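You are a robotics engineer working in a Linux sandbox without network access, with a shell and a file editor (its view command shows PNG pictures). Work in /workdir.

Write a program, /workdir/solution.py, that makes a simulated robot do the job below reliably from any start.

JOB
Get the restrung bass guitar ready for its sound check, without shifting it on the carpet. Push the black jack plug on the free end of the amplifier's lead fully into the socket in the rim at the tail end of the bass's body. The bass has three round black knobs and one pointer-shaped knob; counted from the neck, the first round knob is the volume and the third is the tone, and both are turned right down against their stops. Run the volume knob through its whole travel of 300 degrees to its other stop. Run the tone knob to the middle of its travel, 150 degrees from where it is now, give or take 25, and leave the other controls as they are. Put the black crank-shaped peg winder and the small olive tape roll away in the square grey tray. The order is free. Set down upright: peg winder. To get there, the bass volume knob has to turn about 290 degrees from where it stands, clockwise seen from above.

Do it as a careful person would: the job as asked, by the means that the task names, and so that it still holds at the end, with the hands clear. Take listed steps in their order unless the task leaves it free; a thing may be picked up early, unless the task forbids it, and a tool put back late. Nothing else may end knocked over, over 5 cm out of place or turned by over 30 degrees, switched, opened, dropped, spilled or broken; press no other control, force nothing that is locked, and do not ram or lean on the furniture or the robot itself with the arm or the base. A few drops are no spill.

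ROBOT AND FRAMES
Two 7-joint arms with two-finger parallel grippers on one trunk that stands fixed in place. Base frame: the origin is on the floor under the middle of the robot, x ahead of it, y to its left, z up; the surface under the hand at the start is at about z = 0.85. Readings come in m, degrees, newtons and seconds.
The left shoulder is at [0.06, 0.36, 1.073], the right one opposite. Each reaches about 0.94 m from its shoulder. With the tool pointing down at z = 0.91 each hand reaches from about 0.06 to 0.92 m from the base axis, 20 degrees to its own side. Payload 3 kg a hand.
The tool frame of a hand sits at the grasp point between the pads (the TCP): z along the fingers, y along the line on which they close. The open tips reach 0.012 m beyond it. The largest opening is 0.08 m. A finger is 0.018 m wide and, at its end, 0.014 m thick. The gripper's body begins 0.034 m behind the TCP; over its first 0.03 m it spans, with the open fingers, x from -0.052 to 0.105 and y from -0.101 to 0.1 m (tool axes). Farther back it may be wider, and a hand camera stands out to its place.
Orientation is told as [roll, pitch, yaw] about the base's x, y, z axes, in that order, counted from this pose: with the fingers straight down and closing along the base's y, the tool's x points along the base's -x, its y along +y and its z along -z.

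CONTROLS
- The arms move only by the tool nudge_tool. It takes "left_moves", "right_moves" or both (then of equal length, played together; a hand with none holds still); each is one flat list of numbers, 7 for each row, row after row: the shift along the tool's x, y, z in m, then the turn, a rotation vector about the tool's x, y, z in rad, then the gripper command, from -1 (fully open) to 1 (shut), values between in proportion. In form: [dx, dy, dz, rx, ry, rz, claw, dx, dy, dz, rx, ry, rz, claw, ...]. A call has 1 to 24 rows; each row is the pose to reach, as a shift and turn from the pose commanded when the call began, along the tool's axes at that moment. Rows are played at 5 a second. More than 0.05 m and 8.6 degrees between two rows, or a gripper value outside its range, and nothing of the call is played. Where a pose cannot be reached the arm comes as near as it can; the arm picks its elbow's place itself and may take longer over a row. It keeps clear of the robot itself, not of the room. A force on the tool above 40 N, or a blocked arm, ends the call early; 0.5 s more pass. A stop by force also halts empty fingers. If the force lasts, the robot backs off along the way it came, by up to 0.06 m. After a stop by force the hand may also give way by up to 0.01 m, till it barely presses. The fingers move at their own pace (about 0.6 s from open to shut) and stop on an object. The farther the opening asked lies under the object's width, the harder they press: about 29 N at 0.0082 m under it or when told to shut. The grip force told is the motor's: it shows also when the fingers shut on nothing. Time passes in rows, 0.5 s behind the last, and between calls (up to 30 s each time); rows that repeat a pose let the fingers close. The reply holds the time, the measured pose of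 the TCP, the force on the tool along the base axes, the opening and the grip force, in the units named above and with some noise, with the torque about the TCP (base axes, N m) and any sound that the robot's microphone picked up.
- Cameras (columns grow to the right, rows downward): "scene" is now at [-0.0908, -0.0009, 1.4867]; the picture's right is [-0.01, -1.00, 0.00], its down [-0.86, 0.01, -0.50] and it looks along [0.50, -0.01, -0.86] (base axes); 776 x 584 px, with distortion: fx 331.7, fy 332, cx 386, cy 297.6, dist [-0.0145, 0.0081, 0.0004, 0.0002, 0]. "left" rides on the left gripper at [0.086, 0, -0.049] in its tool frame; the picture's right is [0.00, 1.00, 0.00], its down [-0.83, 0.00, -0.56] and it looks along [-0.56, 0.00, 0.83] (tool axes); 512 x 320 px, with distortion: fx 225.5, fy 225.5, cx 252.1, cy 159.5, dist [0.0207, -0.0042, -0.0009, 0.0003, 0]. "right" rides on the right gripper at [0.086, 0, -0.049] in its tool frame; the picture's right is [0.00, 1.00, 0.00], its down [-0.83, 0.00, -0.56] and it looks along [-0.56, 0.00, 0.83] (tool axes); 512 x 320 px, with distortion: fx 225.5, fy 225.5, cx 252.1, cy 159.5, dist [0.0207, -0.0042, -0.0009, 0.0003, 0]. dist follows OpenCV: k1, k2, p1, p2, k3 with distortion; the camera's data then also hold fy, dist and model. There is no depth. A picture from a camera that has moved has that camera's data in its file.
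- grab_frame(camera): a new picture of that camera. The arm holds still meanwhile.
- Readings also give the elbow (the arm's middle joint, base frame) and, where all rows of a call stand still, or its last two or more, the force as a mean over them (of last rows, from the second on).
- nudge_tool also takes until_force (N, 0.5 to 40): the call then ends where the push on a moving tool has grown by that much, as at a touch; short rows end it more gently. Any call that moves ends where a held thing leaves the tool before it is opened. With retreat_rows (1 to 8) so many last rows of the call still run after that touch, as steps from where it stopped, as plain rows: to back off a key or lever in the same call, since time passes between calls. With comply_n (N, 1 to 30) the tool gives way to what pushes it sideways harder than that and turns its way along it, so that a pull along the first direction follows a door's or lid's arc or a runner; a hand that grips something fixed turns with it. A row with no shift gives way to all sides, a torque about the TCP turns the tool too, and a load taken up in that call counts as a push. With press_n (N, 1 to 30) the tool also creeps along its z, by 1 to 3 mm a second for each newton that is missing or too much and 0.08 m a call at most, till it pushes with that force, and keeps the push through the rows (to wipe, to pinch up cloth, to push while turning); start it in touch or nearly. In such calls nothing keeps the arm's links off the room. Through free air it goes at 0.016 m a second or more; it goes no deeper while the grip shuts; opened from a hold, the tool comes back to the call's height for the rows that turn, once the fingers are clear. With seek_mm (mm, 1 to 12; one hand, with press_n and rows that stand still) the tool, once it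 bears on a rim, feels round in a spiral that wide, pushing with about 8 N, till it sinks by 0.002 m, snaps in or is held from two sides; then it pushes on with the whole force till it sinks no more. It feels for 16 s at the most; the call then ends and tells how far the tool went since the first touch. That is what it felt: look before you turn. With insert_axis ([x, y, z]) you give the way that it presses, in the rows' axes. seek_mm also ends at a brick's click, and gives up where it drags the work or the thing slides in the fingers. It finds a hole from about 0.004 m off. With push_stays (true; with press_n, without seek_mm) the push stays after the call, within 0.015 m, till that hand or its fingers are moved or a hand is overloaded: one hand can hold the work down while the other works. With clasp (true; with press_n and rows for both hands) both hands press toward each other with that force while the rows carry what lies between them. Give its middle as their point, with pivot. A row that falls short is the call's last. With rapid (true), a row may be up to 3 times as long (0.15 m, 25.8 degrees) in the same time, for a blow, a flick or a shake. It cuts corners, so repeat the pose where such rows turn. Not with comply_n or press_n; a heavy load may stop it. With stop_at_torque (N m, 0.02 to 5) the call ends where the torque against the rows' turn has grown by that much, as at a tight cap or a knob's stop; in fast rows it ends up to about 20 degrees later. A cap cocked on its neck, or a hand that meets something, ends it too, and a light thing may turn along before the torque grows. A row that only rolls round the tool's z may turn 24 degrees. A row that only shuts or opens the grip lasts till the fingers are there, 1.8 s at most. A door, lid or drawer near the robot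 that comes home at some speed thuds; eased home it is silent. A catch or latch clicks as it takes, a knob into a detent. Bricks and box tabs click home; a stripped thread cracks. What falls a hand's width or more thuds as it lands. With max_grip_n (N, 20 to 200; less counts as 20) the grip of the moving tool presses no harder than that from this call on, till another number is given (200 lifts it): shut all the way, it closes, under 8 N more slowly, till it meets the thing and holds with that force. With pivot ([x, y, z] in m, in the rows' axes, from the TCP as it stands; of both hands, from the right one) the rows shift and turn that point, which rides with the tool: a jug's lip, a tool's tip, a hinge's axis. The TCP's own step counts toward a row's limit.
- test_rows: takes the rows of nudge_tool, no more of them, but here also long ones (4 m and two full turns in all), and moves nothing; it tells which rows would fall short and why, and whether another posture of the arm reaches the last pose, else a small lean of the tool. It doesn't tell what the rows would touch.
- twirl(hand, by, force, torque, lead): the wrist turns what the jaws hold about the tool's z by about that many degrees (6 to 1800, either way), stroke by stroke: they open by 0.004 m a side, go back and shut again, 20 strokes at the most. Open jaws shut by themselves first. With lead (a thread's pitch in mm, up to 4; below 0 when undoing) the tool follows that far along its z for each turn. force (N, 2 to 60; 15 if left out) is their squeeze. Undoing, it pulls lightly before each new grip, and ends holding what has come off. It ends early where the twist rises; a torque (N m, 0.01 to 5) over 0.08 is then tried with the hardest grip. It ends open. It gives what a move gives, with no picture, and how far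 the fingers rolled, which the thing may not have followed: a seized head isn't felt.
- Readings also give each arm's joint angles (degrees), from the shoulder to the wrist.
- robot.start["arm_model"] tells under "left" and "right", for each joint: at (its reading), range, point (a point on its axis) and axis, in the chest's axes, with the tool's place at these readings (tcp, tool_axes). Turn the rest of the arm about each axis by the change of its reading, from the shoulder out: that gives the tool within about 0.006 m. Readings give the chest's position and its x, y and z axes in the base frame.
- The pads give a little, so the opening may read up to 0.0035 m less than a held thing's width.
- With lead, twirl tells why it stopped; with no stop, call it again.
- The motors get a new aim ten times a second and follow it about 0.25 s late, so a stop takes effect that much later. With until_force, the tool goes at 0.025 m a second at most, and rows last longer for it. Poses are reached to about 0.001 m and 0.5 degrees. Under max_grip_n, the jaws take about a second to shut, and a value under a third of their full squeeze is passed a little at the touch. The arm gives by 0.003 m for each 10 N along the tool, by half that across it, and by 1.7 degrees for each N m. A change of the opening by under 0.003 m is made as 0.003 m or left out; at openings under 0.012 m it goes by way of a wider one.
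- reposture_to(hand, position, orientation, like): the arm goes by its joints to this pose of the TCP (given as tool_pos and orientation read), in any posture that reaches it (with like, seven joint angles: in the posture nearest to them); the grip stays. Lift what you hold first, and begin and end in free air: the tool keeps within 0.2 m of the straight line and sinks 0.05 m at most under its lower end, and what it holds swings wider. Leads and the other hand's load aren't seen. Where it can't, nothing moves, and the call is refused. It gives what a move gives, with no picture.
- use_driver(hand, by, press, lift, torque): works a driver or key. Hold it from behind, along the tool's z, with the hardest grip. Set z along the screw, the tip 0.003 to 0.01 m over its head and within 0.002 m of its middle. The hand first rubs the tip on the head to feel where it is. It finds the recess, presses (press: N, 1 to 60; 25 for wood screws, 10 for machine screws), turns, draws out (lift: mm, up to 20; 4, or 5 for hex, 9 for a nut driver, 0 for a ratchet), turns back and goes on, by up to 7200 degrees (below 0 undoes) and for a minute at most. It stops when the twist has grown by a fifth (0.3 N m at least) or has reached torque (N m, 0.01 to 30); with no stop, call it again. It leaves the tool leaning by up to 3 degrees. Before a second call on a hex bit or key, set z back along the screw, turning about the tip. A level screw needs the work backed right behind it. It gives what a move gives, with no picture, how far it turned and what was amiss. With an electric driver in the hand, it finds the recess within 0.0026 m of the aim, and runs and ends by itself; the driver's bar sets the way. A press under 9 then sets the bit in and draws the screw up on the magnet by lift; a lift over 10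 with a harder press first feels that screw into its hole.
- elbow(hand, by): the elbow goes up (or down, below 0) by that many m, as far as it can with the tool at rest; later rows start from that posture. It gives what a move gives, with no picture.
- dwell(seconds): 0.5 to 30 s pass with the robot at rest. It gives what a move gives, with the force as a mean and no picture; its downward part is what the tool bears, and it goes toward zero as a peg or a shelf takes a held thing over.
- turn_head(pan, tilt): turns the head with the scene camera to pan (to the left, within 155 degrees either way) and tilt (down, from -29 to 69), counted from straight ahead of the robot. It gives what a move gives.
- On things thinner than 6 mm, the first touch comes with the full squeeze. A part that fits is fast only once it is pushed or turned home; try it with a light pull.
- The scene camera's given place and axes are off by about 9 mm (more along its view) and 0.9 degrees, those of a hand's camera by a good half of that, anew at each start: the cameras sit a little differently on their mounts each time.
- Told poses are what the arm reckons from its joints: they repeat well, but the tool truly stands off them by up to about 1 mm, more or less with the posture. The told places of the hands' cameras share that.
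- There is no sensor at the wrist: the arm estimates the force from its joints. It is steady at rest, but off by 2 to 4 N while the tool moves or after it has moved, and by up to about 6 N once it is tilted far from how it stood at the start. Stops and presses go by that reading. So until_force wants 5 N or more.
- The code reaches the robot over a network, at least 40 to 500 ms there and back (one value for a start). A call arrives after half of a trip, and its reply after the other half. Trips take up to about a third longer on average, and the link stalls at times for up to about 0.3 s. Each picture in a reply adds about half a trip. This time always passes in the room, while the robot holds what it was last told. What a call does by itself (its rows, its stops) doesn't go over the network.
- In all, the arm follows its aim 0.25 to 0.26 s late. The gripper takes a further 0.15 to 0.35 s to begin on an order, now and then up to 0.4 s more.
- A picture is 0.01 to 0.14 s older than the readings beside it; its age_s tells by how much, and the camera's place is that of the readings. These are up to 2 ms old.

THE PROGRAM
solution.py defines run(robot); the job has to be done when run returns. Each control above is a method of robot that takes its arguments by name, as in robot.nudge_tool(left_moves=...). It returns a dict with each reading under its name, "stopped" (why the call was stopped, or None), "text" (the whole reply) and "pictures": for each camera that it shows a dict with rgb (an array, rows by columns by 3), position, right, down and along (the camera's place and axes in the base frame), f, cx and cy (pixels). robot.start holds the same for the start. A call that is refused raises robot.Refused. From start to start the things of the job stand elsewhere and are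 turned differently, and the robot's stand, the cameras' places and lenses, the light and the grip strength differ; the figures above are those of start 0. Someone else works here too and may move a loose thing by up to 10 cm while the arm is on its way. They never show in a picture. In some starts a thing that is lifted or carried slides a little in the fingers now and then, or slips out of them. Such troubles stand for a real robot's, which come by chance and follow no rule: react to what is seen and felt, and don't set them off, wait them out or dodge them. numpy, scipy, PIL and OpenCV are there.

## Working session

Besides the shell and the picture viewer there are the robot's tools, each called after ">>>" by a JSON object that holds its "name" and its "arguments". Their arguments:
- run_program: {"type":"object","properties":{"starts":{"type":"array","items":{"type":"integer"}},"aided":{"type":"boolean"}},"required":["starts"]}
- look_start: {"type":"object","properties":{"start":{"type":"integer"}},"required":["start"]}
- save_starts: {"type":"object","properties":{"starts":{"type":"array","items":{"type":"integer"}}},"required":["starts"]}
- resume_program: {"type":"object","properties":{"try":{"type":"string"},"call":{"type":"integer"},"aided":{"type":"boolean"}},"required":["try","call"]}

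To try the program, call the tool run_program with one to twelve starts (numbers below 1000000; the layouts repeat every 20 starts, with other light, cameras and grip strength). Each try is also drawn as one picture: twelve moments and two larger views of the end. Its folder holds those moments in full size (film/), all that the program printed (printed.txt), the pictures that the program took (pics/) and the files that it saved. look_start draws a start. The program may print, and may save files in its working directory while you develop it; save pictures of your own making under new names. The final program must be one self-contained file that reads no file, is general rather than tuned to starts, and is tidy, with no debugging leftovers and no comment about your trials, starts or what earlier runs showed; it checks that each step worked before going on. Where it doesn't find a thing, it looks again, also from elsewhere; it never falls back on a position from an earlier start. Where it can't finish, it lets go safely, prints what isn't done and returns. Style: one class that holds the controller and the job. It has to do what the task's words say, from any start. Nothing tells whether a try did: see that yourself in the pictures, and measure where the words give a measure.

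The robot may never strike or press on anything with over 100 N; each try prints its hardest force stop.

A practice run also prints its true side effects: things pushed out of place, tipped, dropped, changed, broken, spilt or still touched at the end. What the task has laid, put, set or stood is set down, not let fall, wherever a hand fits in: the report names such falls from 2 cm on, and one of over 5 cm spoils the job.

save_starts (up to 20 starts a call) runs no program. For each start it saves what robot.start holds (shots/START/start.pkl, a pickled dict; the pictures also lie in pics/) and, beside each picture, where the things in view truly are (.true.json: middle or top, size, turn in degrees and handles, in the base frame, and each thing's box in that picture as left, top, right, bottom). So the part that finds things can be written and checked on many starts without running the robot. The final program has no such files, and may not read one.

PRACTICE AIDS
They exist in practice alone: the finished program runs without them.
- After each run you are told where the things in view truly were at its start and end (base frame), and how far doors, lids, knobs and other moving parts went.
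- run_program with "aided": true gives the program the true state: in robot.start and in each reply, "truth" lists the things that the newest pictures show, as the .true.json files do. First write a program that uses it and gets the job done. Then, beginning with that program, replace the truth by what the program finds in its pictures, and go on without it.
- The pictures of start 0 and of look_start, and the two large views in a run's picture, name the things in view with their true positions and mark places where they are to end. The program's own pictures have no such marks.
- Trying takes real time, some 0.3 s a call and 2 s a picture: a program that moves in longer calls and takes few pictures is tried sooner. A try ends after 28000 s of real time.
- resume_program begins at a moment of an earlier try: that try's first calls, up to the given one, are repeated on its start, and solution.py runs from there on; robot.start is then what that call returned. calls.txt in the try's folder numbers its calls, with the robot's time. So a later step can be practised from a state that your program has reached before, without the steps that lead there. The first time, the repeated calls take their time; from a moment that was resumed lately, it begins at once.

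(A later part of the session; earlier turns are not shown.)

```bash
cd /workdir; sed -n 1,620p solution.py
```

```text
"""Get the bass ready for its sound check: tidy up, set two knobs and plug the lead in.

Things are found by fitting their shapes to pictures from the right hand's camera, whose mount is
calibrated on the grain of the bench. Lengths are in metres, angles in degrees, forces in newtons.
"""
from contextlib import suppress
from itertools import product
from types import SimpleNamespace

import cv2
import numpy as np
from scipy.optimize import least_squares
from scipy.spatial import ConvexHull
from scipy.spatial.transform import Rotation

UP = np.array([0.0, 0.0, 1.0])
FINGERS_DOWN = np.diag([-1.0, 1.0, -1.0])
BENCH, BENCH_EDGE = 0.85, 0.24


def turned(vector):
    """The rotation matrix for a rotation vector in degrees."""
    return Rotation.from_rotvec(np.asarray(vector, float), degrees=True).as_matrix()


def facing(yaw, pitch=0.0, roll=0.0):
    """The tool's axes for an orientation as the robot tells it."""
    return Rotation.from_euler("xyz", [roll, pitch, yaw], degrees=True).as_matrix() @ FINGERS_DOWN


def attitude_of(pose):
    """The axes of a thing at a pose (x, y, z, yaw, pitch, roll); the last two may be left out."""
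    return Rotation.from_euler("ZYX", [*pose[3:], 0, 0][:3], degrees=True).as_matrix()


def placed(points, pose):
    return points @ attitude_of(pose).T + pose[:3]


def heading(vector):
    return np.degrees(np.arctan2(vector[1], vector[0]))


def wrapped(angle, period=360):
    return (angle + period / 2) % period - period / 2


def ramp(value, zero, one):
    return np.clip((value - zero) / (one - zero), 0, 1)


def block(*spans):
    """The corners of a box, given its spans along x, y and z."""
    return np.array(list(product(*spans)), float)


def rod(profile, at=(0, 0, 0), along_x=False):
    """Points on a round part, given as (distance along its axis, radius) pairs."""
    angles = np.radians(np.arange(0, 360, 15))
    points = np.array([(r * np.cos(a), r * np.sin(a), t) for t, r in profile for a in angles])
    return (points[:, [2, 0, 1]] if along_x else points) + at


def shape(looks, cell, symmetry=360, tint=None, leans=False):
    """A thing as convex parts, listed under the look that they have in a picture."""
    return SimpleNamespace(looks=looks, cell=cell, symmetry=symmetry, tint=tint, leans=leans,
                           parts=next(iter(looks.values())))


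# The things, each in a frame of its own that lies on the bench.
TAPE_WIDTH, TAPE_HEIGHT = 0.027, 0.018
TAPE = shape({"roll": [rod([(0, TAPE_WIDTH / 2), (TAPE_HEIGHT, TAPE_WIDTH / 2)])]}, 0.003, 0, "olive")

# The winder's z runs up its handle, and its head lies towards -x.
HANDLE_WIDTH, HANDLE_GRIP, HEAD_WIDTH = 0.0135, 0.06, 0.026
HEAD = block((-0.036, -0.009), (-0.0065, 0.0065), (0, 0.02))
CRANK = block((-0.03, 0.006), (-0.0042, 0.0042), (0.02, 0.0245))
HANDLE = rod([(0.0245, 0.0048), (0.065, 0.0065), (0.074, 0.0045)])
WINDER = shape({"glossy": [HEAD, CRANK, HANDLE], "black": [HANDLE]}, 0.003)
# Fallen, it rests one of four ways round; its frame then lies under the grip, with x along the handle to the crank.
FALLEN_WINDERS = [shape({"glossy": [part @ (turned([roll, 0, 0]) @ turned([0, -90, 0])).T + (HANDLE_GRIP, 0, height)
                                    for part in WINDER.parts]}, 0.003, leans=True)
                  for roll, height in ((90, 0.0065), (-90, 0.0065), (180, 0.0065), (0, 0.036))]

TRAY_HALF, TRAY_HEIGHT, TRAY_FLOOR, TRAY_WALL = np.array([0.0555, 0.0505]), 0.025, 0.004, 0.006
TRAY = shape({"grey": [np.vstack([rod([(0.014, 0.007), (TRAY_HEIGHT, 0.008)], (*(TRAY_HALF - 0.007) * side, 0))
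                                  for side in product((-1, 1), repeat=2)])]}, 0.006, 180)

# The plug's x runs from the barrel's front along the pin.
PIN_LENGTH, BARREL_RADIUS = 0.0305, 0.0062
PIN = rod([(0, 0.003), (PIN_LENGTH, 0.003)], (0, 0, BARREL_RADIUS), along_x=True)
BARREL = rod([(-0.034, 0.0035), (-0.022, BARREL_RADIUS), (0, BARREL_RADIUS)], (0, 0, BARREL_RADIUS), along_x=True)
PLUG = shape({"foreign": [PIN, BARREL], "metal": [PIN]}, 0.002, tint="dim")

# The bass's frame lies under the tone knob, with y along the knobs towards the neck.
CAPS = {"volume": np.array([-0.009, 0.085, 0.0612]), "boost": np.array([0.0003, 0.043, 0.0575]),
        "tone": np.array([0.0, 0.0, 0.0545])}
KNOB_WIDTH = 0.0256
KNOBS = shape({"fitting": [rod([(-0.014, 0.013), (-0.001, 0.011)], cap) for cap in CAPS.values()]
               + [rod([(-0.012, 0.011), (0, 0.006)], (-0.017, -0.0385, 0.05))]}, 0.003)

CAP = shape({"cap": [rod([(-0.0002, 0.008), (0, 0.008)])]}, 0.001, 0)
SOCKET = shape({"ring": [rod([(0, 0.0078), (0.0002, 0.0078)], along_x=True)]}, 0.002)
SOCKET_PLACE, SOCKET_YAW, SOCKET_RISE = np.array([0.035, -0.055, 0.0193]), 127.4, 3.3
BARE_TOP = np.array([-0.18, 0.075, 0.0475])

# The amplifier's frame lies under the middle of its front, with x into the cabinet.
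AMPLIFIER = shape({"grille": [block((-0.005, 0.005), (-0.112, 0.112), (0.008, 0.168))]}, 0.008, 180)
HANGING_LEAD = np.array([(0, 0.09, 0.203), (-0.043, 0.09, 0.203), (-0.071, 0.091, 0.186), (-0.086, 0.094, 0.152),
                         (-0.103, 0.109, 0.09), (-0.121, 0.126, 0.03), (-0.141, 0.146, 0.003)])

# The hand in its tool frame, as boxes on the side of +y; the fingers are given from their pads.
PALM = np.array([[(-0.026, -1, -0.1), (0.026, 0.102, -0.034)], [(-0.054, -1, -0.1), (0.106, 0.02, -0.044)],
                 [(-0.055, -1, -0.3), (0.055, 0.055, -0.1)]])
FINGER = np.array([[(-0.009, 0, -0.012), (0.009, 0.015, 0.012)], [(-0.011, 0, -0.034), (0.011, 0.026, -0.012)]])
SHOULDER = {"left": np.array([0.06, 0.36, 1.073]), "right": np.array([0.06, -0.36, 1.073])}
ARM_REACH = 0.71
HOME, HOME_JOINTS = (0.42, -0.45, 1.22), (-10, -25, 0, 115, 0, 90, -10)
OPEN = 0.08

SHAPES = {"amplifier": [AMPLIFIER], "bass": [KNOBS], "plug": [PLUG], "tray": [TRAY], "tape": [TAPE],
          "winder": [WINDER, *FALLEN_WINDERS]}
WIDTHS = {"tape": (TAPE_WIDTH, TAPE_HEIGHT), "winder": (HANDLE_WIDTH, HEAD_WIDTH),
          "plug": (2 * BARREL_RADIUS,), "knob": (KNOB_WIDTH,)}

VOLUME_TURN, TONE_TURN = 300, 150
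CRUISE = BENCH + 0.11
CARRY = {"tape": 0.04, "winder": 0.048}
GOOD_FIT = 0.5
TOO_RISKY = 35
SURVEY = [((0.40, -0.66, 1.16), (0, 10)), ((0.52, -0.66, 1.12), (0, -22)), ((0.55, -0.50, 1.16), (-70, 10)),
          ((0.52, -0.20, 1.15), (0, 10)), ((0.55, -0.45, 1.15), (90, 15))]
REGIONS = {"amplifier": ((0.8, -0.65), 0.3), "bass": ((0.65, -0.2), 0.3), "plug": ((0.6, -0.4), 0.35),
           "tray": ((0.55, -0.6), 0.4), "tape": ((0.55, -0.6), 0.4), "winder": ((0.55, -0.6), 0.4)}
FARTHER_SURVEY = [((0.45, -0.85, 1.12), (-30, 0)), ((0.50, -0.60, 1.10), (140, 10)), ((0.55, -0.40, 1.10), (20, -10)),
                  ((0.55, -0.02, 1.15), (40, 0))]


class SoundCheck:
    """The controller and the job."""

    def __init__(self, robot):
        self.robot = robot
        self.state = dict(robot.start)
        self.opening = {"left": OPEN, "right": OPEN}
        self.mount, self.shift = np.zeros(6), np.zeros(3)
        self.wood = None
        self.calibrated, self.matches = [], []
        self.things = {}
        self.held, self.tried = None, []

    # Moving

    def pose(self, hand="right"):
        roll, pitch, yaw = self.state[f"{hand}_orientation"]
        return np.array(self.state[f"{hand}_tool_pos"], float), facing(yaw, pitch, roll)

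    def nudge(self, steps, hand="right", **options):
        """Play rows of shifts and turns (in radians) along the tool's axes; true if nothing stopped them."""
        claw = 1 - 2 * self.opening[hand] / OPEN
        rows = [float(value) for step in steps for value in (*step, claw)]
        self.state.update(self.robot.nudge_tool(**{f"{hand}_moves": rows}, **options))
        return not self.state["stopped"] and "out of reach" not in self.state["text"]

    def grip(self, opening, hand="right", **options):
        self.opening[hand] = opening
        self.nudge(np.zeros((1, 6)), hand, **options)

    def holding(self):
        return self.state["right_finger_gap"] > 0.004 and "left the tool" not in self.state["text"]

    def gripping(self, name):
        return self.holding() and any(-0.005 < self.state["right_finger_gap"] - width < 0.003 for width in WIDTHS[name])

    @staticmethod
    def relative(poses, origin):
        place, axes = origin
        return [[*(p - place) @ axes, *Rotation.from_matrix(axes.T @ a).as_rotvec()] for p, a in poses]

    @staticmethod
    def lean_and_yaw(place, axes, hand="right"):
        """Split the tool's axes into a lean and a yaw, counted the way round that the wrist can go."""
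        normal = np.cross(UP, -axes[:, 2])
        lean = normal * np.degrees(np.arctan2(np.linalg.norm(normal), -axes[2, 2])) / (np.linalg.norm(normal) + 1e-12)
        middle = heading(place - SHOULDER[hand]) + 45
        return lean, middle + wrapped(heading((turned(-lean) @ axes @ FINGERS_DOWN)[:, 0]) - middle)

    def route(self, stops, step, hand="right"):
        """Evenly spaced poses along straight lines from stop to stop."""
        poses = []
        for (p0, a0), (p1, a1) in zip(stops, stops[1:]):
            (lean0, yaw0), (lean1, yaw1) = self.lean_and_yaw(p0, a0, hand), self.lean_and_yaw(p1, a1, hand)
            turn = np.linalg.norm(lean1 - lean0) + abs(yaw1 - yaw0)
            count = max(1, int(np.ceil(max(np.linalg.norm(p1 - p0) / step, turn / 7.5))))
            poses += [(p0 + t * (p1 - p0), turned(lean0 + t * (lean1 - lean0)) @ facing(yaw0 + t * (yaw1 - yaw0)))
                      for t in np.arange(1, count + 1) / count]
        return poses

    def go(self, *stops, hand="right", step=0.04, **options):
        """Move through the stops in straight lines; true if the tool got to the last one."""
        origin = self.pose(hand)
        poses = self.route([origin, *stops], step, hand)
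        for first in range(0, len(poses), 22):
            batch = poses[first:first + 22]
            if not self.nudge(self.relative(batch, origin), hand, **options):
                break
            origin = batch[-1]
        return np.linalg.norm(self.pose(hand)[0] - stops[-1][0]) < 0.004

    def rise(self, height, hand="right", **options):
        place, axes = self.pose(hand)
        return place[2] > height - 0.002 or self.go((np.array([*place[:2], height]), axes), hand=hand, **options)

    @staticmethod
    def stretch(places, axes):
        """How far the right wrist is from its shoulder at one pose of the tool or at many."""
        wrist = places - 0.21 * axes[..., 2] - SHOULDER["right"]
        along = (wrist * axes[..., 2]).sum(-1)
        return np.hypot(along, np.sqrt((wrist ** 2).sum(-1) - along ** 2) - 0.088)

    def leant(self, place, axes, about=None, pivot=None):
        """A pose, leant by as little as keeps the arm from stretching: towards the shoulder, or about an axis."""
        about = turned(heading(place - SHOULDER["right"]) * UP)[:, 1] if about is None else about
        pivot = place if pivot is None else pivot
        turns = [turned(angle * about) for angle in sorted(range(-18, 19, 2), key=abs)]
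        poses = [(pivot + turn @ (place - pivot), turn @ axes) for turn in turns]
        return next((pose for pose in poses if self.stretch(*pose) < ARM_REACH), (place, axes))

    def in_reach(self, *stops):
        origin = self.pose()
        poses = self.route([origin, *stops], 0.04)
        rows = [float(value) for row in self.relative(poses[::-(len(poses) // 20 + 1)][::-1], origin)
                for value in (*row, -1)]
        return "fall short" not in self.robot.test_rows(right_moves=rows)["text"]

    def unwind(self):
        """Bring the right arm back to its usual posture if its upper arm has wound round on the way."""
        if abs(self.state["right_joint angles"][2]) > 75 and self.travel(np.array(HOME), facing(0)):
            with suppress(self.robot.Refused):
                self.state.update(self.robot.reposture_to(hand="right", position=list(HOME), orientation=[0, 0, 0],
                                                          like=list(HOME_JOINTS)))

    # Keeping clear

    @staticmethod
    def lattice(low, high, step):
        """Points on the faces of a box."""
        points = block(*(np.linspace(a, b, int((b - a) / step) + 2) for a, b in zip(low, high)))
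        return points[(np.isclose(points, low) | np.isclose(points, high)).any(1)]

    def obstacles(self, without=()):
        """Points on the things that the hand has to keep off."""
        clouds = [np.array([[9.0, 9.0, 9.0]])]
        for name, thing in self.things.items():
            if name == self.held or name in without or name == "plug":
                continue
            if name == "amplifier":
                points = np.vstack([self.lattice((0, -0.115, 0), (0.04, 0.115, 0.28), 0.025),
                                    self.lattice((-0.02, -0.09, 0.19), (0, 0.09, 0.215), 0.025),
                                    *map(np.linspace, HANGING_LEAD, HANGING_LEAD[1:], [6] * 6)])
            elif name == "bass":
                points = self.lattice((-0.27, -0.07, 0.04), (0.05, -0.04, 0.055), 0.02)
            elif name == "tray":
                points = self.lattice((*TRAY_WALL / 2 - TRAY_HALF, 0), (*TRAY_HALF - TRAY_WALL / 2, TRAY_HEIGHT), 0.01)
                points = points[(points[:, 2] > 0.01) & (abs(points[:, :2]) > TRAY_HALF - TRAY_WALL).any(1)]
            else:
                parts = [part[::len(part) // 24 + 1] for part in thing.model.parts]
                points = np.vstack(parts + [(part + part[::-1]) / 2 for part in parts])
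            clouds.append(points @ thing.axes.T + thing.place)
        return np.vstack(clouds)

    def hazard(self, poses, opening, obstacles, margin=0.02):
        """A cost for each pose of the right hand, from how near it is to things and to the arm's limits."""
        places, axes = (np.array(column) for column in zip(*poses))
        room = np.full(len(places), 1.0)
        near = obstacles[np.linalg.norm(obstacles[:, :2] - places[:, :2].mean(0), axis=1)
                         < np.ptp(places[:, :2], axis=0).max() + 0.3]
        local = ((near - places[:, None]) @ axes).astype(np.float32)
        local[..., 1] = abs(local[..., 1])
        for low, high in [*PALM, *FINGER + [0, opening / 2, 0]]:
            outside = np.maximum(low - local, local - high)
            distance = np.linalg.norm(np.maximum(outside, 0), axis=2) + np.minimum(outside.max(2), 0)
            room = np.minimum(room, distance.min(1, initial=1))
        corners = np.vstack([block((low[0], high[0]), (-high[1], high[1]), (high[2],)) for low, high in PALM])
        height = (places[:, 2:] + axes[:, 2] @ corners.T).min(1) - BENCH
        stretch = self.stretch(places, axes)
        twist = abs(wrapped(heading(axes[:, :, 1].T) - heading((places - SHOULDER["right"]).T) - 135))
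        return (10 * np.maximum(1 - room / margin, 0) ** 2 + 2 * ramp(height, 0.03, 0.008) + (twist / 140) ** 4
                + 3 * ramp(stretch, ARM_REACH - 0.03, ARM_REACH) + 2 * ramp(stretch, 0.24, 0.205)
                + 100 * ((height < 0.006) | (stretch > ARM_REACH) | (stretch < 0.2) | (twist > 150)))
< truncated lines 291-372 >
... that the views agree about the marks on the bench.

        The camera rides on the tool, so any part of its told offset that does not turn with the tool is an error.
        """
        for view in views:
            places, codes, rays = self.grain(view)
            for other in self.calibrated:
                other_places, other_codes, other_rays = other.grain
                if min(len(places), len(other_places)) < 10:
                    continue
                pairs = np.array([(a.queryIdx, a.trainIdx) for a, b in cv2.BFMatcher().knnMatch(codes, other_codes, 2)
                                  if a.distance < 0.85 * b.distance], int).reshape(-1, 2)
                pairs = pairs[np.linalg.norm(places[pairs[:, 0]] - other_places[pairs[:, 1]], axis=1) < 0.025]
                if len(pairs) > 6:
                    pairs = pairs[::len(pairs) // 80 + 1]
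                    self.matches.append((view, rays[pairs[:, 0]], other, other_rays[pairs[:, 1]]))
            self.calibrated.append(view)
        offsets = np.vstack([np.column_stack([np.eye(3, 2), view.axes, view.place - view.tool])
                             for view in self.calibrated])
        self.shift[:2] = np.linalg.lstsq(offsets[:, :5], offsets[:, 5], rcond=None)[0][:2]
        spread = np.repeat([0.005, 0.5], 3)

        def misfit(scaled):
            self.mount = scaled * spread
            return np.concatenate([0.3 * scaled] + [1000 * (self.on_bench(a, p) - self.on_bench(b, q))[:, :2].ravel()
                                                    for a, p, b, q in self.matches])
        for scale in (3, 1, 0.5):
            misfit(least_squares(misfit, self.mount / spread, loss="cauchy", f_scale=scale, xtol=1e-4).x)

    def learn_wood(self, views):
        """Take the bench's colour as the measure for all other colours."""
        pixels = np.concatenate([view.rgb[view.free > 0][::7] for view in views]).astype(np.float32)
        self.wood = np.median(pixels[pixels[:, 0] >= np.median(pixels[:, 0])], axis=0)

    def evidence(self, view, look):
        """How far each pixel has a look, from 0 to 1."""
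        if not view.maps:
            image = cv2.GaussianBlur(view.rgb.astype(np.float32), (0, 0), 0.6) / self.wood + 0.03
            span = int(0.02 * view.lens[0, 0] / max(view.place[2] - BENCH, 0.08)) * 2 + 1
            view.maps = self.looks(image, view.free, span)
        return view.maps[look]

    @staticmethod
    def looks(image, free, span):
        """A map for each look, from colours given as parts of the bench's; span is half a tray's width in pixels."""
        def blur(values, size):
            return cv2.GaussianBlur(values, (0, 0), size)

        def morph(values, operation, size):
            return cv2.morphologyEx(values, operation, np.ones((size, size)))
        red, green, blue = np.moveaxis(np.log(blur(image, 0.7)), 2, 0)
        light, hue, cool, leafy = (red + green + blue) / 3, blue - red, 2 * (blue - green), green - (red + blue) / 2
        shade = image[..., 2] / morph(image[..., 2], cv2.MORPH_CLOSE, 61)
        shine = image[..., 0] / morph(image[..., 0], cv2.MORPH_OPEN, 21)
        hollow = image[..., 0] / morph(image[..., 0], cv2.MORPH_CLOSE, 41)

        carpet = ramp(cool, 0.9, 1.15)
        grey = ramp(cool, 0.25, 0.5) * (1 - carpet)
        black = ramp(shade * (1 + 0.5 * ramp(cool, 0.35, 0.55)), 0.65, 0.35) * (1 - carpet)
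        olive = ramp(leafy, 0.05, 0.11) * ramp(leafy, 0.45, 0.35) * ramp(green - red, -0.08, -0.01)
        dim = ramp(light, -0.7, -1.1) * (1 - carpet)
        metal = np.maximum(ramp(shine, 1.7, 2.6) * ramp(blur(carpet, 8), 0.3, 0.5), grey * ramp(light, -1.1, -0.7))

        # Glossy black plastic is dark or glints on the wood; in the tray only its hue tells it from the shade.
        glint = morph(grey, cv2.MORPH_TOPHAT, 25) * morph(black, cv2.MORPH_DILATE, 7)
        on_wood = np.maximum(ramp(shade, 0.7, 0.4) * (1 - carpet), glint)
        plain = morph(ramp(grey, 0.8, 0.95) * free, cv2.MORPH_OPEN, 15)
        solid = morph(plain, cv2.MORPH_CLOSE, span)
        in_tray = solid * morph(morph(solid, cv2.MORPH_OPEN, span), cv2.MORPH_DILATE, span)
        tray_hue = blur(morph(blur(hue, 3), cv2.MORPH_DILATE, 15) * plain, 20) / (blur(plain, 20) + 1e-6)
        off_hue = ramp(tray_hue - blur(hue, 0.7), 0.035, 0.075) * ramp(shade, 1, 0.85) * (1 - olive)
        return {"black": black, "glossy": in_tray * off_hue + (1 - in_tray) * on_wood, "olive": olive,
                "roll": np.maximum(olive, black), "metal": metal, "grey": grey * ramp(light, -1.9, -1.5),
                "grille": ramp(light, -0.55, -0.85) * ramp(cool, 0.3, 0.1), "dim": dim,
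                "foreign": np.maximum.reduce([dim, grey, metal]), "fitting": np.maximum(black, grey),
                "cap": ramp(shade, 0.3, 0.7) * ramp(cool, 0.1, 0.3),
                "ring": np.maximum(ramp(cool, 0.2, 0.8), ramp(hollow, 0.6, 0.3))}

    # Finding things

    @staticmethod
    def probes(parts, cell):
        """Points well inside a shape, and points just around it."""
        corners = np.vstack(parts)
        pad = 4 * cell * (np.ptp(corners, axis=0) > 2 * cell)
        low, high = corners.min(0) - [*pad[:2], -cell / 2], corners.max(0) + pad
        points = block(*map(np.arange, low, high, (cell / 2, cell / 2, 2 * cell)))
        points = points[np.random.default_rng(0).permutation(len(points))[:20000]]
        hulls = [ConvexHull(part).equations for part in parts]
        depth = np.min([(points @ hull[:, :3].T + hull[:, 3]).max(1) for hull in hulls], axis=0)
        return points[depth < -0.3 * cell][:50], points[(depth > 1.5 * cell) & (depth < 3 * cell)][:70]

    def candidates(self, model, views, middle, reach):
        """Rough poses within reach of a place at which the views show the shape best."""
        cell = model.cell
        margin = int(np.linalg.norm(np.vstack(model.parts)[:, :2], axis=1).max() / cell) + 8
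        size = 2 * int(reach / cell) + 1
        corner = np.array([*middle[:2], 0]) - np.array([1, 1, 0]) * (size // 2 + margin) * cell
        grid = corner + np.moveaxis(np.mgrid[:size + 2 * margin, :size + 2 * margin, :1], 0, -1)[:, :, 0] * cell
        yaws = np.arange(0, model.symmetry or 1, min(15, 300 / margin))
        score = np.zeros((len(yaws), size, size), np.float32)
        for look, parts in model.looks.items():
            maps = [np.where(view.free, self.evidence(view, look), np.nan).astype(np.float32) for view in views]
            layers = {}
            for points, sign in zip(self.probes(parts, cell), (1, -1)):
                for point in points:
                    if point[2] not in layers:
                        level = grid + (middle[2] + point[2]) * UP
                        seen = [self.sample(view, image, level, np.nan) for view, image in zip(views, maps)]
                        count = np.isfinite(seen).sum(0)
                        blend = (np.fmin.reduce(seen) + np.nansum(seen, 0) / np.maximum(count, 1)) / 2
                        layers[point[2]] = np.where(count, blend, 0.3).astype(np.float32)
                    offsets = (point[0] + 1j * point[1]) * np.exp(1j * np.radians(yaws)) / cell
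                    for plane, offset in zip(score, offsets):
                        i, j = margin + round(offset.real), margin + round(offset.imag)
                        plane += sign / len(points) * layers[point[2]][i:i + size, j:j + size]
        poses = []
        for _ in range(4):
            k, i, j = np.unravel_index(score.argmax(), score.shape)
            poses.append(np.array([*grid[i + margin, j + margin, :2], middle[2], yaws[k]]))
            alike = abs(wrapped(yaws - yaws[k], model.symmetry or 360)) < 50
            score[alike, max(i - 8, 0):i + 9, max(j - 8, 0):j + 9] = -9
        return poses

    def outline(self, view, parts, pose, patch):
        """The mask of a posed shape in an enlarged patch of a view."""
        mask = np.zeros(patch.weight.shape, np.uint8)
        pixels = (self.project(view, placed(np.vstack(parts), pose)) - patch.corner + 0.5) * patch.zoom - 0.5
        for part in np.split((pixels * 16).astype(np.int32), np.cumsum([len(part) for part in parts[:-1]], dtype=int)):
            cv2.fillConvexPoly(mask, cv2.convexHull(part), 1, shift=4)
        return mask

    def patch(self, view, look, parts, pose):
        """The part of a view around a posed shape, enlarged and weighted towards the look's edges."""
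        pixels = self.project(view, placed(np.vstack(parts), pose))
        low = np.maximum(pixels.min(0) - 18, 0).astype(int)
        high = np.minimum(pixels.max(0) + 18, view.free.shape[::-1]).astype(int)
        if (high - low).min() < 20:
            return None
        zoom = int(np.clip(330 // (high - low).max(), 1, 6))

        def cut(image):
            return cv2.resize(image[low[1]:high[1], low[0]:high[0]].astype(np.float32), None, fx=zoom, fy=zoom)
        value, free = cut(self.evidence(view, look)), cut(view.free)
        local = cv2.GaussianBlur(value * free, (0, 0), 3 * zoom) / (cv2.GaussianBlur(free, (0, 0), 3 * zoom) + 1e-3)
        return SimpleNamespace(corner=low, zoom=zoom, cut=cut, value=value, free=free > 0.5,
                               weight=(value - 0.6 * local - 0.2) * free / zoom ** 2)

    def fit(self, model, views, pose, free=(0, 1, 3), rounds=2):
        """Change the free parts of a shape's pose until its outline lies on the pictures, and rate the result."""
        pose = start = np.pad(np.array(pose, float), (0, 6 - len(pose)))
        patches = [(view, parts, self.patch(view, look, parts, pose))
                   for look, parts in model.looks.items() for view in views]
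        patches = [entry for entry in patches if entry[2] is not None]
        corners = np.vstack(model.parts)
        centre = corners.mean(0)

        def cover(trial):
            return sum(float(np.vdot(self.outline(view, parts, trial, patch), patch.weight))
                       for view, parts, patch in patches)

        def stepped(axis, step):
            if axis < 3:
                return pose + np.eye(6)[axis] * step
            trial = pose + np.eye(6)[axis] * np.degrees(step / max(abs(corners - centre)[:, :2].max(), 0.015))
            trial[:3] += placed(centre, pose) - placed(centre, trial)
            return trial
        best, step = cover(pose), model.cell
        moves = list(product([axis for axis in free if axis < 3 or model.symmetry], (-1, 1)))
        for _ in range(60):
            score, trial = max(((cover(t), t) for t in (stepped(axis, sign * step) for axis, sign in moves)),
                               key=lambda entry: entry[0])
            if score > best:
                best, pose = score, trial
            elif step > 0.0002:
                step /= 2
            else:
                break
        if rounds > 1 and abs(placed(corners, pose) - placed(corners, start)).max() > 0.003:
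            return self.fit(model, views, pose, free, rounds - 1)
        return self.posed(model, pose, self.rate(model, patches, pose), best)

    @staticmethod
    def posed(model, pose, quality=0.0, cover=0.0):
        """A thing of some shape at a pose, with how well pictures have shown it there."""
        return SimpleNamespace(model=model, pose=np.array(pose), place=np.array(pose[:3]), yaw=wrapped(pose[3]),
                               axes=attitude_of(pose), quality=quality, cover=cover)

    def rate(self, model, patches, pose):
        """How much more the inside of the outline has the thing's look than its surroundings."""
        contrasts, tints = [], []
        for view, parts, patch in patches:
            mask = self.outline(view, parts, pose, patch)
            distance = cv2.distanceTransform(1 - mask, cv2.DIST_L2, 3) / patch.zoom
            inside, around = (mask > 0) & patch.free, (distance > 1.5) & (distance < 6) & patch.free
            pixels = self.project(view, placed(np.vstack(parts), pose))
            shown = ((pixels > 0) & (pixels < view.free.shape[::-1])).all(1).mean() * inside.sum() / (mask.sum() + 1)
            if shown > 0.3 and around.any():
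                contrasts.append(patch.value[inside].mean() - patch.value[around].mean())
                if parts is model.parts:
                    tints.append(patch.cut(self.evidence(view, model.tint))[inside].mean() if model.tint else 1)
        return float(np.mean(contrasts) * ramp(np.mean(tints), 0.08, 0.25)) if tints else 0.0

    def find(self, models, views, middle, reach, last=None):
        """The best fit of any of the shapes within reach of a place, or where the thing was last.

        A shape that may lean on something is free to tilt.
        """
        def worth(thing):
            return self.convincing(thing, reach), max(thing.cover, 0) * np.clip(thing.quality, 0, 0.75) ** 2
        fits = [self.fit(model, views, pose) for model in models
                for pose in self.candidates(model, views, np.asarray(middle, float), reach)]
        if last:
            fits.append(self.fit(last.model, views, last.pose))
        fits.sort(key=worth, reverse=True)
        if fits[0].model.leans or not self.convincing(fits[0], reach):
            fits += [self.fit(thing.model, views, thing.pose, range(6), 3) for thing in fits[:4] if thing.model.leans]
        return max(fits, key=worth)

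    # Looking about

    def snap(self):
        return self.view_of(self.robot.grab_frame(camera="right")["pictures"]["right"])

    def look_from(self, place, axes):
        self.opening["right"] = OPEN
        self.unwind()
        self.travel(*self.leant(np.array(place, float), axes))
        return self.snap()

    def look_at(self, place, distance, anew=False):
        """A picture of a place from a safe pose; anew, from another side than the hand is on."""
        now = self.lean_and_yaw(*self.pose())[1]
        poses, efforts = [], []
        for yaw, pitch, back in product(np.arange(0, 360, 20), (0, -15), (0, 0.05)):
            axes, turn = facing(yaw, pitch), abs(wrapped(yaw - now))
            poses.append((place + axes @ [back, 0, -distance], axes))
            efforts.append(turn / 180 - pitch / 20 + 10 * back + 3 * (anew and turn < 60))
        return self.look_from(*poses[np.argmin(self.hazard(poses, OPEN, self.obstacles()) + efforts)])

    def seek(self, name, views, middle, reach):
        """Find a thing within reach of a place in the views and note it; true if it is there."""
        small = name in ("tape", "winder")
        thing = self.find(SHAPES[name], views, (*middle[:2], self.floor(middle) if small else BENCH), reach,
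                          self.things.get(name))
        if not self.convincing(thing, reach):
            return False
        if small and not thing.model.leans and thing.place[2] != self.floor(thing.place):
            thing = self.fit(thing.model, views, (*thing.place[:2], self.floor(thing.place), thing.yaw))
```

View /tmp/m1.png

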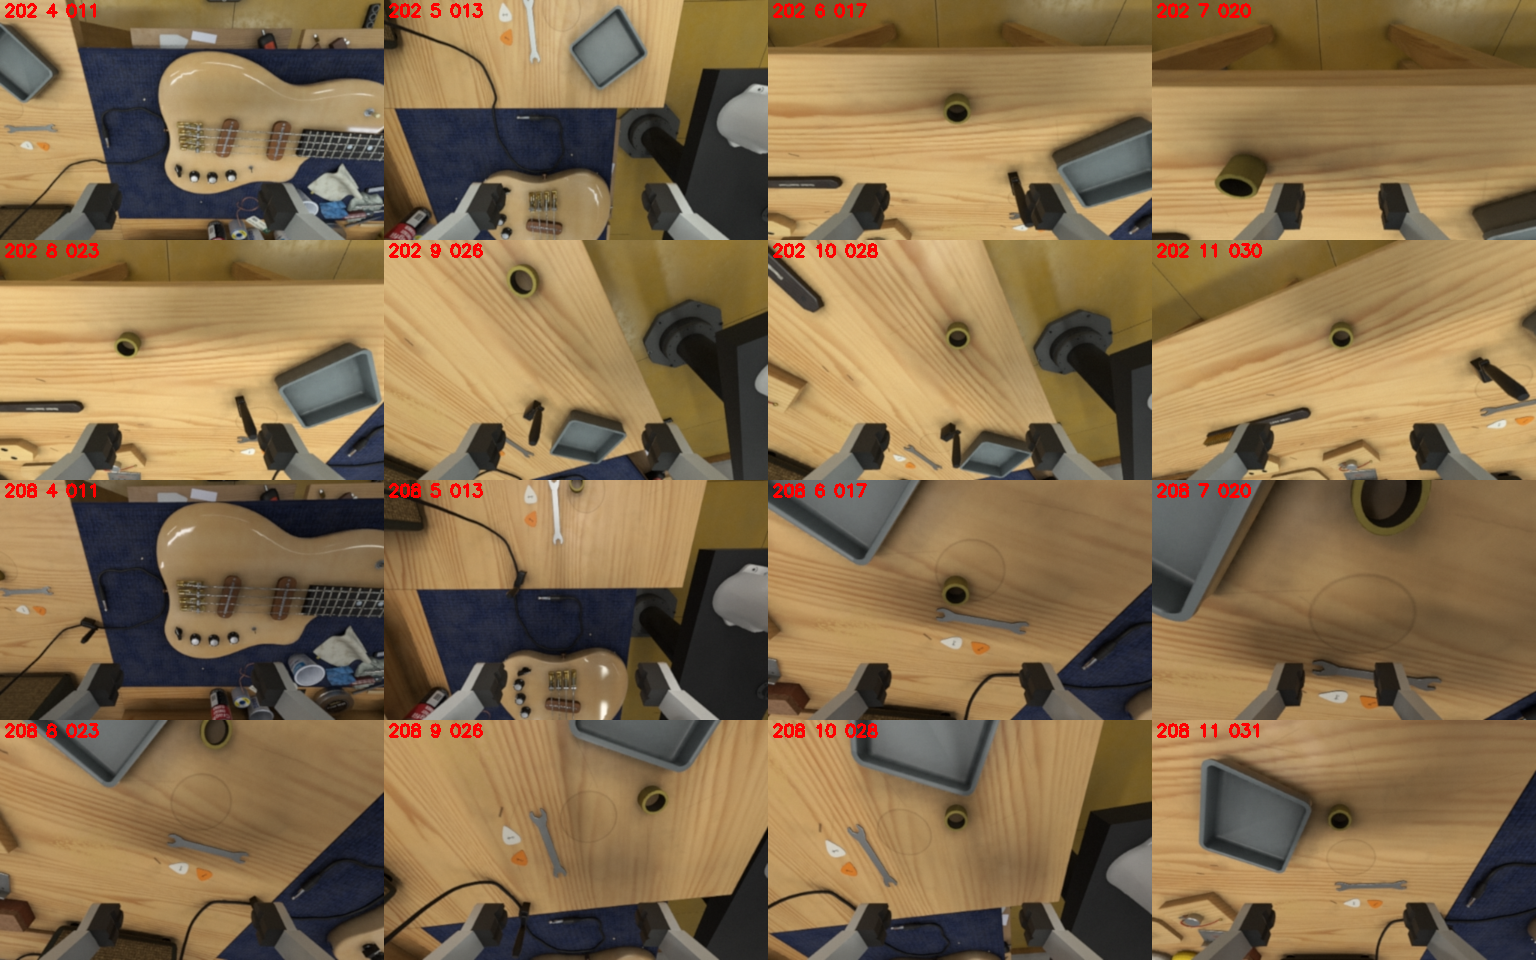

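```bash
cd /workdir; sed -n 620,900p solution.py
```

```text
            thing = self.fit(thing.model, views, (*thing.place[:2], self.floor(thing.place), thing.yaw))
        if name == "amplifier" and thing.axes[:, 0] @ thing.place < 0:
            thing = self.posed(AMPLIFIER, (*thing.place, thing.yaw + 180), thing.quality)
        self.things[name] = thing
        return True

    def convincing(self, thing, reach=0):
        """Whether a fit is good enough: in the tray the contrast is low, and a wide area holds look-alikes."""
        shaded = thing.model is not TRAY and self.floor(thing.place) > BENCH
        doubt = int(reach > 0.25) + int(reach > 0.15 and thing.model.leans)
        return thing.quality > GOOD_FIT - 0.12 * shaded + 0.08 * doubt and thing.place[0] > BENCH_EDGE

    def survey(self, names):
        """Look over the bench for these things, from more places for as long as one is missing."""
        self.opening["right"] = OPEN
        views, missing = [], list(names)
        for stations in (SURVEY, FARTHER_SURVEY):
            new = [self.look_from(place, facing(*angles)) for place, angles in stations]
            views += new
            if self.wood is None:
                self.learn_wood(views)
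                self.calibrate(views)
            missing = [name for name in missing if not self.seek(name, views, *REGIONS[name])]
            if not missing:
                break

    def search(self, name):
        """Find a thing anew: from two sides of where it should be, else all over the bench."""
        last = self.things.get(name)
        if last and self.look_around(name, last.place):
            place = self.things[name].place
            if np.linalg.norm(place - last.place) < 0.04 or self.look_around(name, place):
                return
        self.things.pop(name, None)
        self.survey([name])
        if name not in self.things:
            raise RuntimeError(f"the {name} is not to be seen")

    def look_around(self, name, place):
        """Seek a thing from two sides of a place, first close by and then more widely; true if it is there."""
        for distance, reach in ((0.14, 0.1), (0.22, 0.17)):
            views = [self.look_at(place, distance, anew) for anew in (False, True)]
            if name in ("tape", "winder") and "tray" in self.things and self.room_in_tray(place[None]) > -0.03:
                self.seek("tray", views, self.things["tray"].place, 0.12)
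            if self.seek(name, views, place, reach):
                return True
        return False

    def still_there(self, name, pose):
        """Look at a thing from a pose; in doubt, look from elsewhere too and come back. False if it has moved."""
        old = self.things[name]
        new = self.fit(old.model, [self.look_from(*pose)], old.pose)
        if self.convincing(new) and new.quality > old.quality - 0.2 and np.linalg.norm(new.place - old.place) < 0.007:
            self.things[name] = new
            return True
        self.search(name)
        new = self.things[name]
        return (new.model is old.model and np.linalg.norm(new.place - old.place) < 0.007
                and abs(wrapped(new.yaw - old.yaw, new.model.symmetry or 1)) < 15 and self.travel(*self.leant(*pose)))

    # Putting the winder and the tape away

    def room_in_tray(self, points):
        """How far these points are, at the least, inside the tray's walls."""
        tray = self.things["tray"]
        return (TRAY_HALF - TRAY_WALL - abs((points - tray.place) @ tray.axes)[..., :2]).min((-1, -2))

    def floor(self, place):
        """The height of what lies under a place: the bench or the tray's floor."""
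        inside = "tray" in self.things and self.room_in_tray(np.array([[*place[:2], BENCH]])) > 0
        return BENCH + TRAY_FLOOR * inside

    def is_stowed(self, name):
        thing = self.things[name]
        foot = thing.place + thing.axes @ thing.model.parts[0].mean(0)
        return thing.model is SHAPES[name][0] and self.room_in_tray(foot[None]) > 0.003

    @staticmethod
    def approach(grasp, back, lift):
        """The poses that lead to a grasp: high up, then just clear of the thing."""
        place, axes = grasp
        above = place + axes @ [0, 0, -lift]
        hover = above + axes @ [back, 0, 0] * [1, 1, 0]
        return [(np.array([*hover[:2], max(CRUISE, hover[2] + 0.02)]), axes), (above, axes), grasp]

    def grasps(self, name):
        """Ways to take a standing thing, each with its cost, the best first; a kind tried in vain comes later."""
        thing, obstacles = self.things[name], self.obstacles([name])
        opening = (TAPE_WIDTH if name == "tape" else HANDLE_WIDTH) + 0.016
        tips = block((-0.009, 0.009), (-opening / 2 - 0.014, opening / 2 + 0.014), (0.012,))
        rolls = (0, -10, 10) if name == "tape" else (0,)
        options = list(product(thing.yaw + np.arange(0, 360, 15), rolls, (0, 0.07)))
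        plans = []
        for pitch in (0, -8, -15, 12, 24):
            paths = []
            for yaw, roll, back in options:
                axes = facing(yaw, pitch, roll)
                height = 0.003 - (tips @ axes[2]).min() if name == "tape" else HANDLE_GRIP
                paths.append(self.approach((thing.place + height * UP, axes), back, 0.024 if name == "tape" else 0.034))
            poses = [pose for hover, above, grasp in paths
                     for pose in (hover, ((hover[0] + above[0]) / 2, above[1]), above, grasp)]
            costs = self.hazard(poses, opening, obstacles).reshape(-1, 4).max(1)
            offset = (thing.place - paths[0][2][0]) @ facing(thing.yaw, pitch)
            further = self.spots(name, offset, facing(thing.yaw, pitch).T @ thing.axes, pitch, coarse=True)[0].cost
            for (yaw, roll, back), path, cost in zip(options, paths, costs):
                askew = abs(np.cos(np.radians(yaw - thing.yaw))) if name == "winder" else 0
                cost += further + askew + (abs(pitch) + 2 * abs(roll)) / 20 + 5 * back
                plans.append(SimpleNamespace(cost=cost, path=path, pitch=pitch, yaw=yaw, opening=opening,
                                             kind=(name, pitch)))
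        return sorted(plans, key=lambda plan: plan.cost + 1.5 * self.tried.count(plan.kind))

    def spots(self, name, offset, attitude, pitch, coarse=False):
        """Poses that set a thing down in the tray, given how it sits in the tool frame, the best first.

        The tall winder is kept away from the plug, where the hand needs room later.
        """
        tray, model = self.things["tray"], TAPE if name == "tape" else WINDER
        other = self.things.get("winder" if name == "tape" else "tape")
        shared = other is not None and self.room_in_tray(other.place[None]) > 0
        points = np.vstack([part[::len(part) // 12 + 1] for part in model.parts]) @ attitude.T + offset
        grid = np.linspace(-0.03, 0.03, 5 if coarse else 11)
        bases = block(grid, grid, (TRAY_FLOOR,)) @ tray.axes.T + tray.place
        poses = [(base - axes @ offset, axes) for yaw in tray.yaw + np.arange(0, 360, 30 if coarse else 15)
                 for axes in [facing(yaw, pitch)] for base in bases]
        outlines = np.array([points @ axes.T + place for place, axes in poses])
        room = self.room_in_tray(outlines)
        if shared:
            apart = outlines[:, :, None, :2] - (np.vstack(other.model.parts)[::3] @ other.axes.T + other.place)[:, :2]
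            room = np.minimum(room, np.linalg.norm(apart, axis=3).min((1, 2)) - 0.004)
        fitting = np.flatnonzero(room > min(0.006, room.max() - 0.002))
        poses, room = [poses[k] for k in fitting], room[fitting]
        opening = (TAPE_WIDTH if name == "tape" else HANDLE_WIDTH) + 0.008
        costs = self.hazard(poses, opening, self.obstacles([name]), 0.014) + 10 * ramp(room, 0.016, 0) ** 2
        feet = np.array([place + axes @ offset for place, axes in poses])
        if name == "winder" and "plug" in self.things:
            costs += 8 * ramp(np.linalg.norm(feet - self.things["plug"].place, axis=1), 0.135, 0.095)
        now = self.lean_and_yaw(*self.pose())[1]
        for k, (place, axes) in enumerate([] if coarse else poses):
            costs[k] += abs(self.lean_and_yaw(place, axes)[1] - now) / 120
            if not shared:
                costs[k] -= 100 * np.linalg.norm((feet[k] - tray.place)[:2])
        return [SimpleNamespace(cost=costs[k], pose=poses[k]) for k in costs.argsort()[:8]]

    def lower(self, pose):
        """Move to a pose gently; true unless something in the way keeps the tool well short of it."""
        for _ in range(2):
            self.go(pose, step=0.005, until_force=8)
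            if not self.state["stopped"] or np.linalg.norm(self.pose()[0] - pose[0]) < 0.002:
                break
        return np.linalg.norm(self.pose()[0] - pose[0]) < 0.0055

    def take(self, name, plan):
        """Follow a plan to a thing, looking on the way, and shut the fingers on it; true if it is held."""
        hover, above, grasp = plan.path
        planned = self.things[name].place
        self.tried.append(plan.kind)
        if not self.still_there(name, hover):
            return False
        self.opening["right"] = plan.opening
        self.go((above[0] + self.things[name].place - planned, above[1]), step=0.02)
        seen = self.things[name]
        new = self.fit(seen.model, [self.snap()], seen.pose)
        if new.quality > GOOD_FIT - 0.2 and np.linalg.norm(new.place - seen.place) < 0.005:
            if self.lower((grasp[0] + seen.place - planned, grasp[1])):
                self.grip(0, max_grip_n=20 if name == "tape" else 200)
                if self.gripping(name):
                    self.held, self.tried = name, []
                    return True
                self.grip(plan.opening)
        self.go((above[0] + seen.place - planned, above[1]), (hover[0], hover[1]), step=0.02)
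        return False

    def let_go(self):
        """Open the fingers a little and draw them back."""
        self.grip(min(self.state["right_finger_gap"] + 0.009, OPEN))
        self.held = None
        place, axes = self.pose()
        self.go((place + axes @ [0, 0, -0.035], axes), step=0.012)

    def watch(self, load):
        """Look at the load and note how far it has slid down in the fingers; return the view with it masked out."""
        view, (place, axes) = self.snap(), self.pose()
        pose = (*place + axes @ load.offset, heading((axes @ load.attitude)[:, 0]))
        seen = self.fit(load.model, [view], pose, (2,), 3)
        slide = pose[2] - seen.place[2]
        if seen.quality > GOOD_FIT and slide > 0.003:
            load.offset, load.slide = load.offset - (slide + 0.001) * axes[2], load.slide + slide
        self.hide(view, (np.vstack(load.model.parts) @ load.attitude.T * 1.15 + load.offset) @ axes.T + place)
        return view

    def carry_to_tray(self, load, pitch):
        """Bring the load over a free spot in the tray if it sits fast; true if it gets there and sees the tray."""
        if not self.holding() or load.slide > 0.008 or self.state["right_finger_gap"] < load.gap - 0.002:
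            return False
        spots = self.spots(self.held, load.offset, load.attitude, pitch)
        spot = next((spot for spot in spots if self.in_reach(spot.pose)), None)
        if spot is None:
            return False
        place, axes = spot.pose[0] + (CARRY[self.held] - TRAY_FLOOR) * UP, spot.pose[1]
        self.rise(place[2])
        if not (self.travel(place, axes) and self.holding()):
            return False
        tray = self.things["tray"]
        seen = self.fit(TRAY, [self.watch(load)], tray.pose)
        return (seen.quality > GOOD_FIT - 0.1 and np.linalg.norm(seen.place - tray.place) < 0.011
                and abs(wrapped(seen.yaw - tray.yaw)) < 5)

    def stow(self, name, plan):
        """One try at carrying a standing thing to the tray; if that fails, it is set down where it stood."""
        if not self.take(name, plan):
            return
        thing, (place, axes) = self.things[name], self.pose()
        upright = facing(plan.yaw, plan.pitch)
        load = SimpleNamespace(model=thing.model, offset=(thing.place - place) @ upright * [1, 0, 1], slide=0,
                               attitude=upright.T @ thing.axes, gap=self.state["right_finger_gap"])
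        lifted = place + (BENCH + CARRY[name] - thing.place[2]) * UP
        self.go((lifted, axes), step=0.012)
        self.watch(load)
        arrived = self.carry_to_tray(load, plan.pitch)
        if not arrived and self.holding() and np.linalg.norm(self.pose()[0] - lifted) > 0.02:
            self.rise(lifted[2] + load.slide)
            self.travel(lifted + load.slide * UP, axes)
        self.put_down(load.offset, load.attitude)
        if not arrived:
            self.search("tray")

    def put_down(self, offset, attitude):
        """Lower the load on to whatever is under it, let go, and note where it should now be."""
        name, (place, axes) = self.held, self.pose()
        base = place + axes @ offset
        rest = place + (self.floor(base) - 0.001 - base[2]) * UP
        for _ in range(2):
            if self.holding() and self.pose()[0][2] > rest[2] + 0.006:
                self.go((rest, axes), step=0.003, until_force=7)
        self.let_go()
        self.things[name] = self.posed(SHAPES[name][0], (*base[:2], self.floor(base), heading((axes @ attitude)[:, 0])))

    def holds_on_fallen(self):
        """Ways to take the fallen winder; only the first, by the handle, lets the hand stand it up."""
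        winder, obstacles = self.things["winder"], self.obstacles(["winder"])
        head, _, handle = (part.mean(0) for part in winder.model.parts)
        along = attitude_of(winder.pose[:5])
        holds = [(handle * [0, 1, 1], along, turn, pitch, HANDLE_WIDTH) for turn, pitch in ((0, -15), (180, 0))]
        holds += [(head + [shift, 0, 0], winder.axes, turn, 0, HEAD_WIDTH)
                  for turn, shift in ((0, 0.004), (180, 0.004), (90, -0.002), (-90, -0.002))]
        plans = []
        for point, frame, turn, pitch, width in holds:
            axes, opening = frame @ facing(turn, pitch), width + 0.012
            place = placed(point, winder.pose) - 0.008 * axes[:, 2]
            tips = block((-0.009, 0.009), (-opening / 2 - 0.014, opening / 2 + 0.014), (0.012,)) @ axes.T + place
            place += max(self.floor(place) + 0.0015 - tips[:, 2].min(), 0) * UP
            path = self.approach((place, axes), 0, 0.026)
            pinches = (abs((obstacles - place) @ axes) < (0.012, opening / 2, 0.012)).all(1).any()
            cost = (self.hazard(path, opening, obstacles, 0.008).max() + 4 * bool(plans) + 20 * (1 + axes[2, 2])
                    + TOO_RISKY * pinches)
            plans.append(SimpleNamespace(cost=cost, path=path, opening=opening, kind=len(plans)))
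        return plans

    def stand_up(self, free_places):
        """Take the fallen winder and stand it on a free place, or else lay it there, turned to suit the next try."""
        plans = sorted(self.holds_on_fallen(), key=lambda plan: plan.cost + 6 * self.tried.count(plan.kind))
        plan = next((plan for plan in plans if plan.cost < TOO_RISKY and self.in_reach(*plan.path)), None)
        if plan is None:
            raise RuntimeError("the winder has fallen where the hand cannot take it")
        if not self.take("winder", plan):
            return
        winder, obstacles, (place, axes) = self.things["winder"], self.obstacles(), self.pose()
        points = (placed(np.vstack(winder.model.parts), winder.pose) - place) @ axes
        level = attitude_of(winder.pose[:5]).T @ axes
        tip = turned([0, 90 * (plan.kind == 0), 0])

        def over(base, axes, gap):
            load = points @ axes.T
            return np.array([*base[:2] - load[:, :2].mean(0), BENCH + gap - load[:, 2].min()]), axes
        self.rise(over(place, axes, CARRY["winder"])[0][2], step=0.012)
        ways = []
        for base, yaw in product([place, *free_places], range(-90, 181, 15)):
            flat = turned((heading(base - SHOULDER["right"]) + yaw) * UP) @ level
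            stops = [over(base, flat, CARRY["winder"]), over(base, flat @ tip, 0.015), over(base, flat @ tip, 0)]
            cost = (self.hazard(self.route(stops, 0.04), plan.opening, obstacles).max() + abs(yaw - 80) / 60
                    + 20 * ramp(np.linalg.norm(obstacles[:, :2] - base[:2], axis=1).min(), 0.075, 0.03))
```

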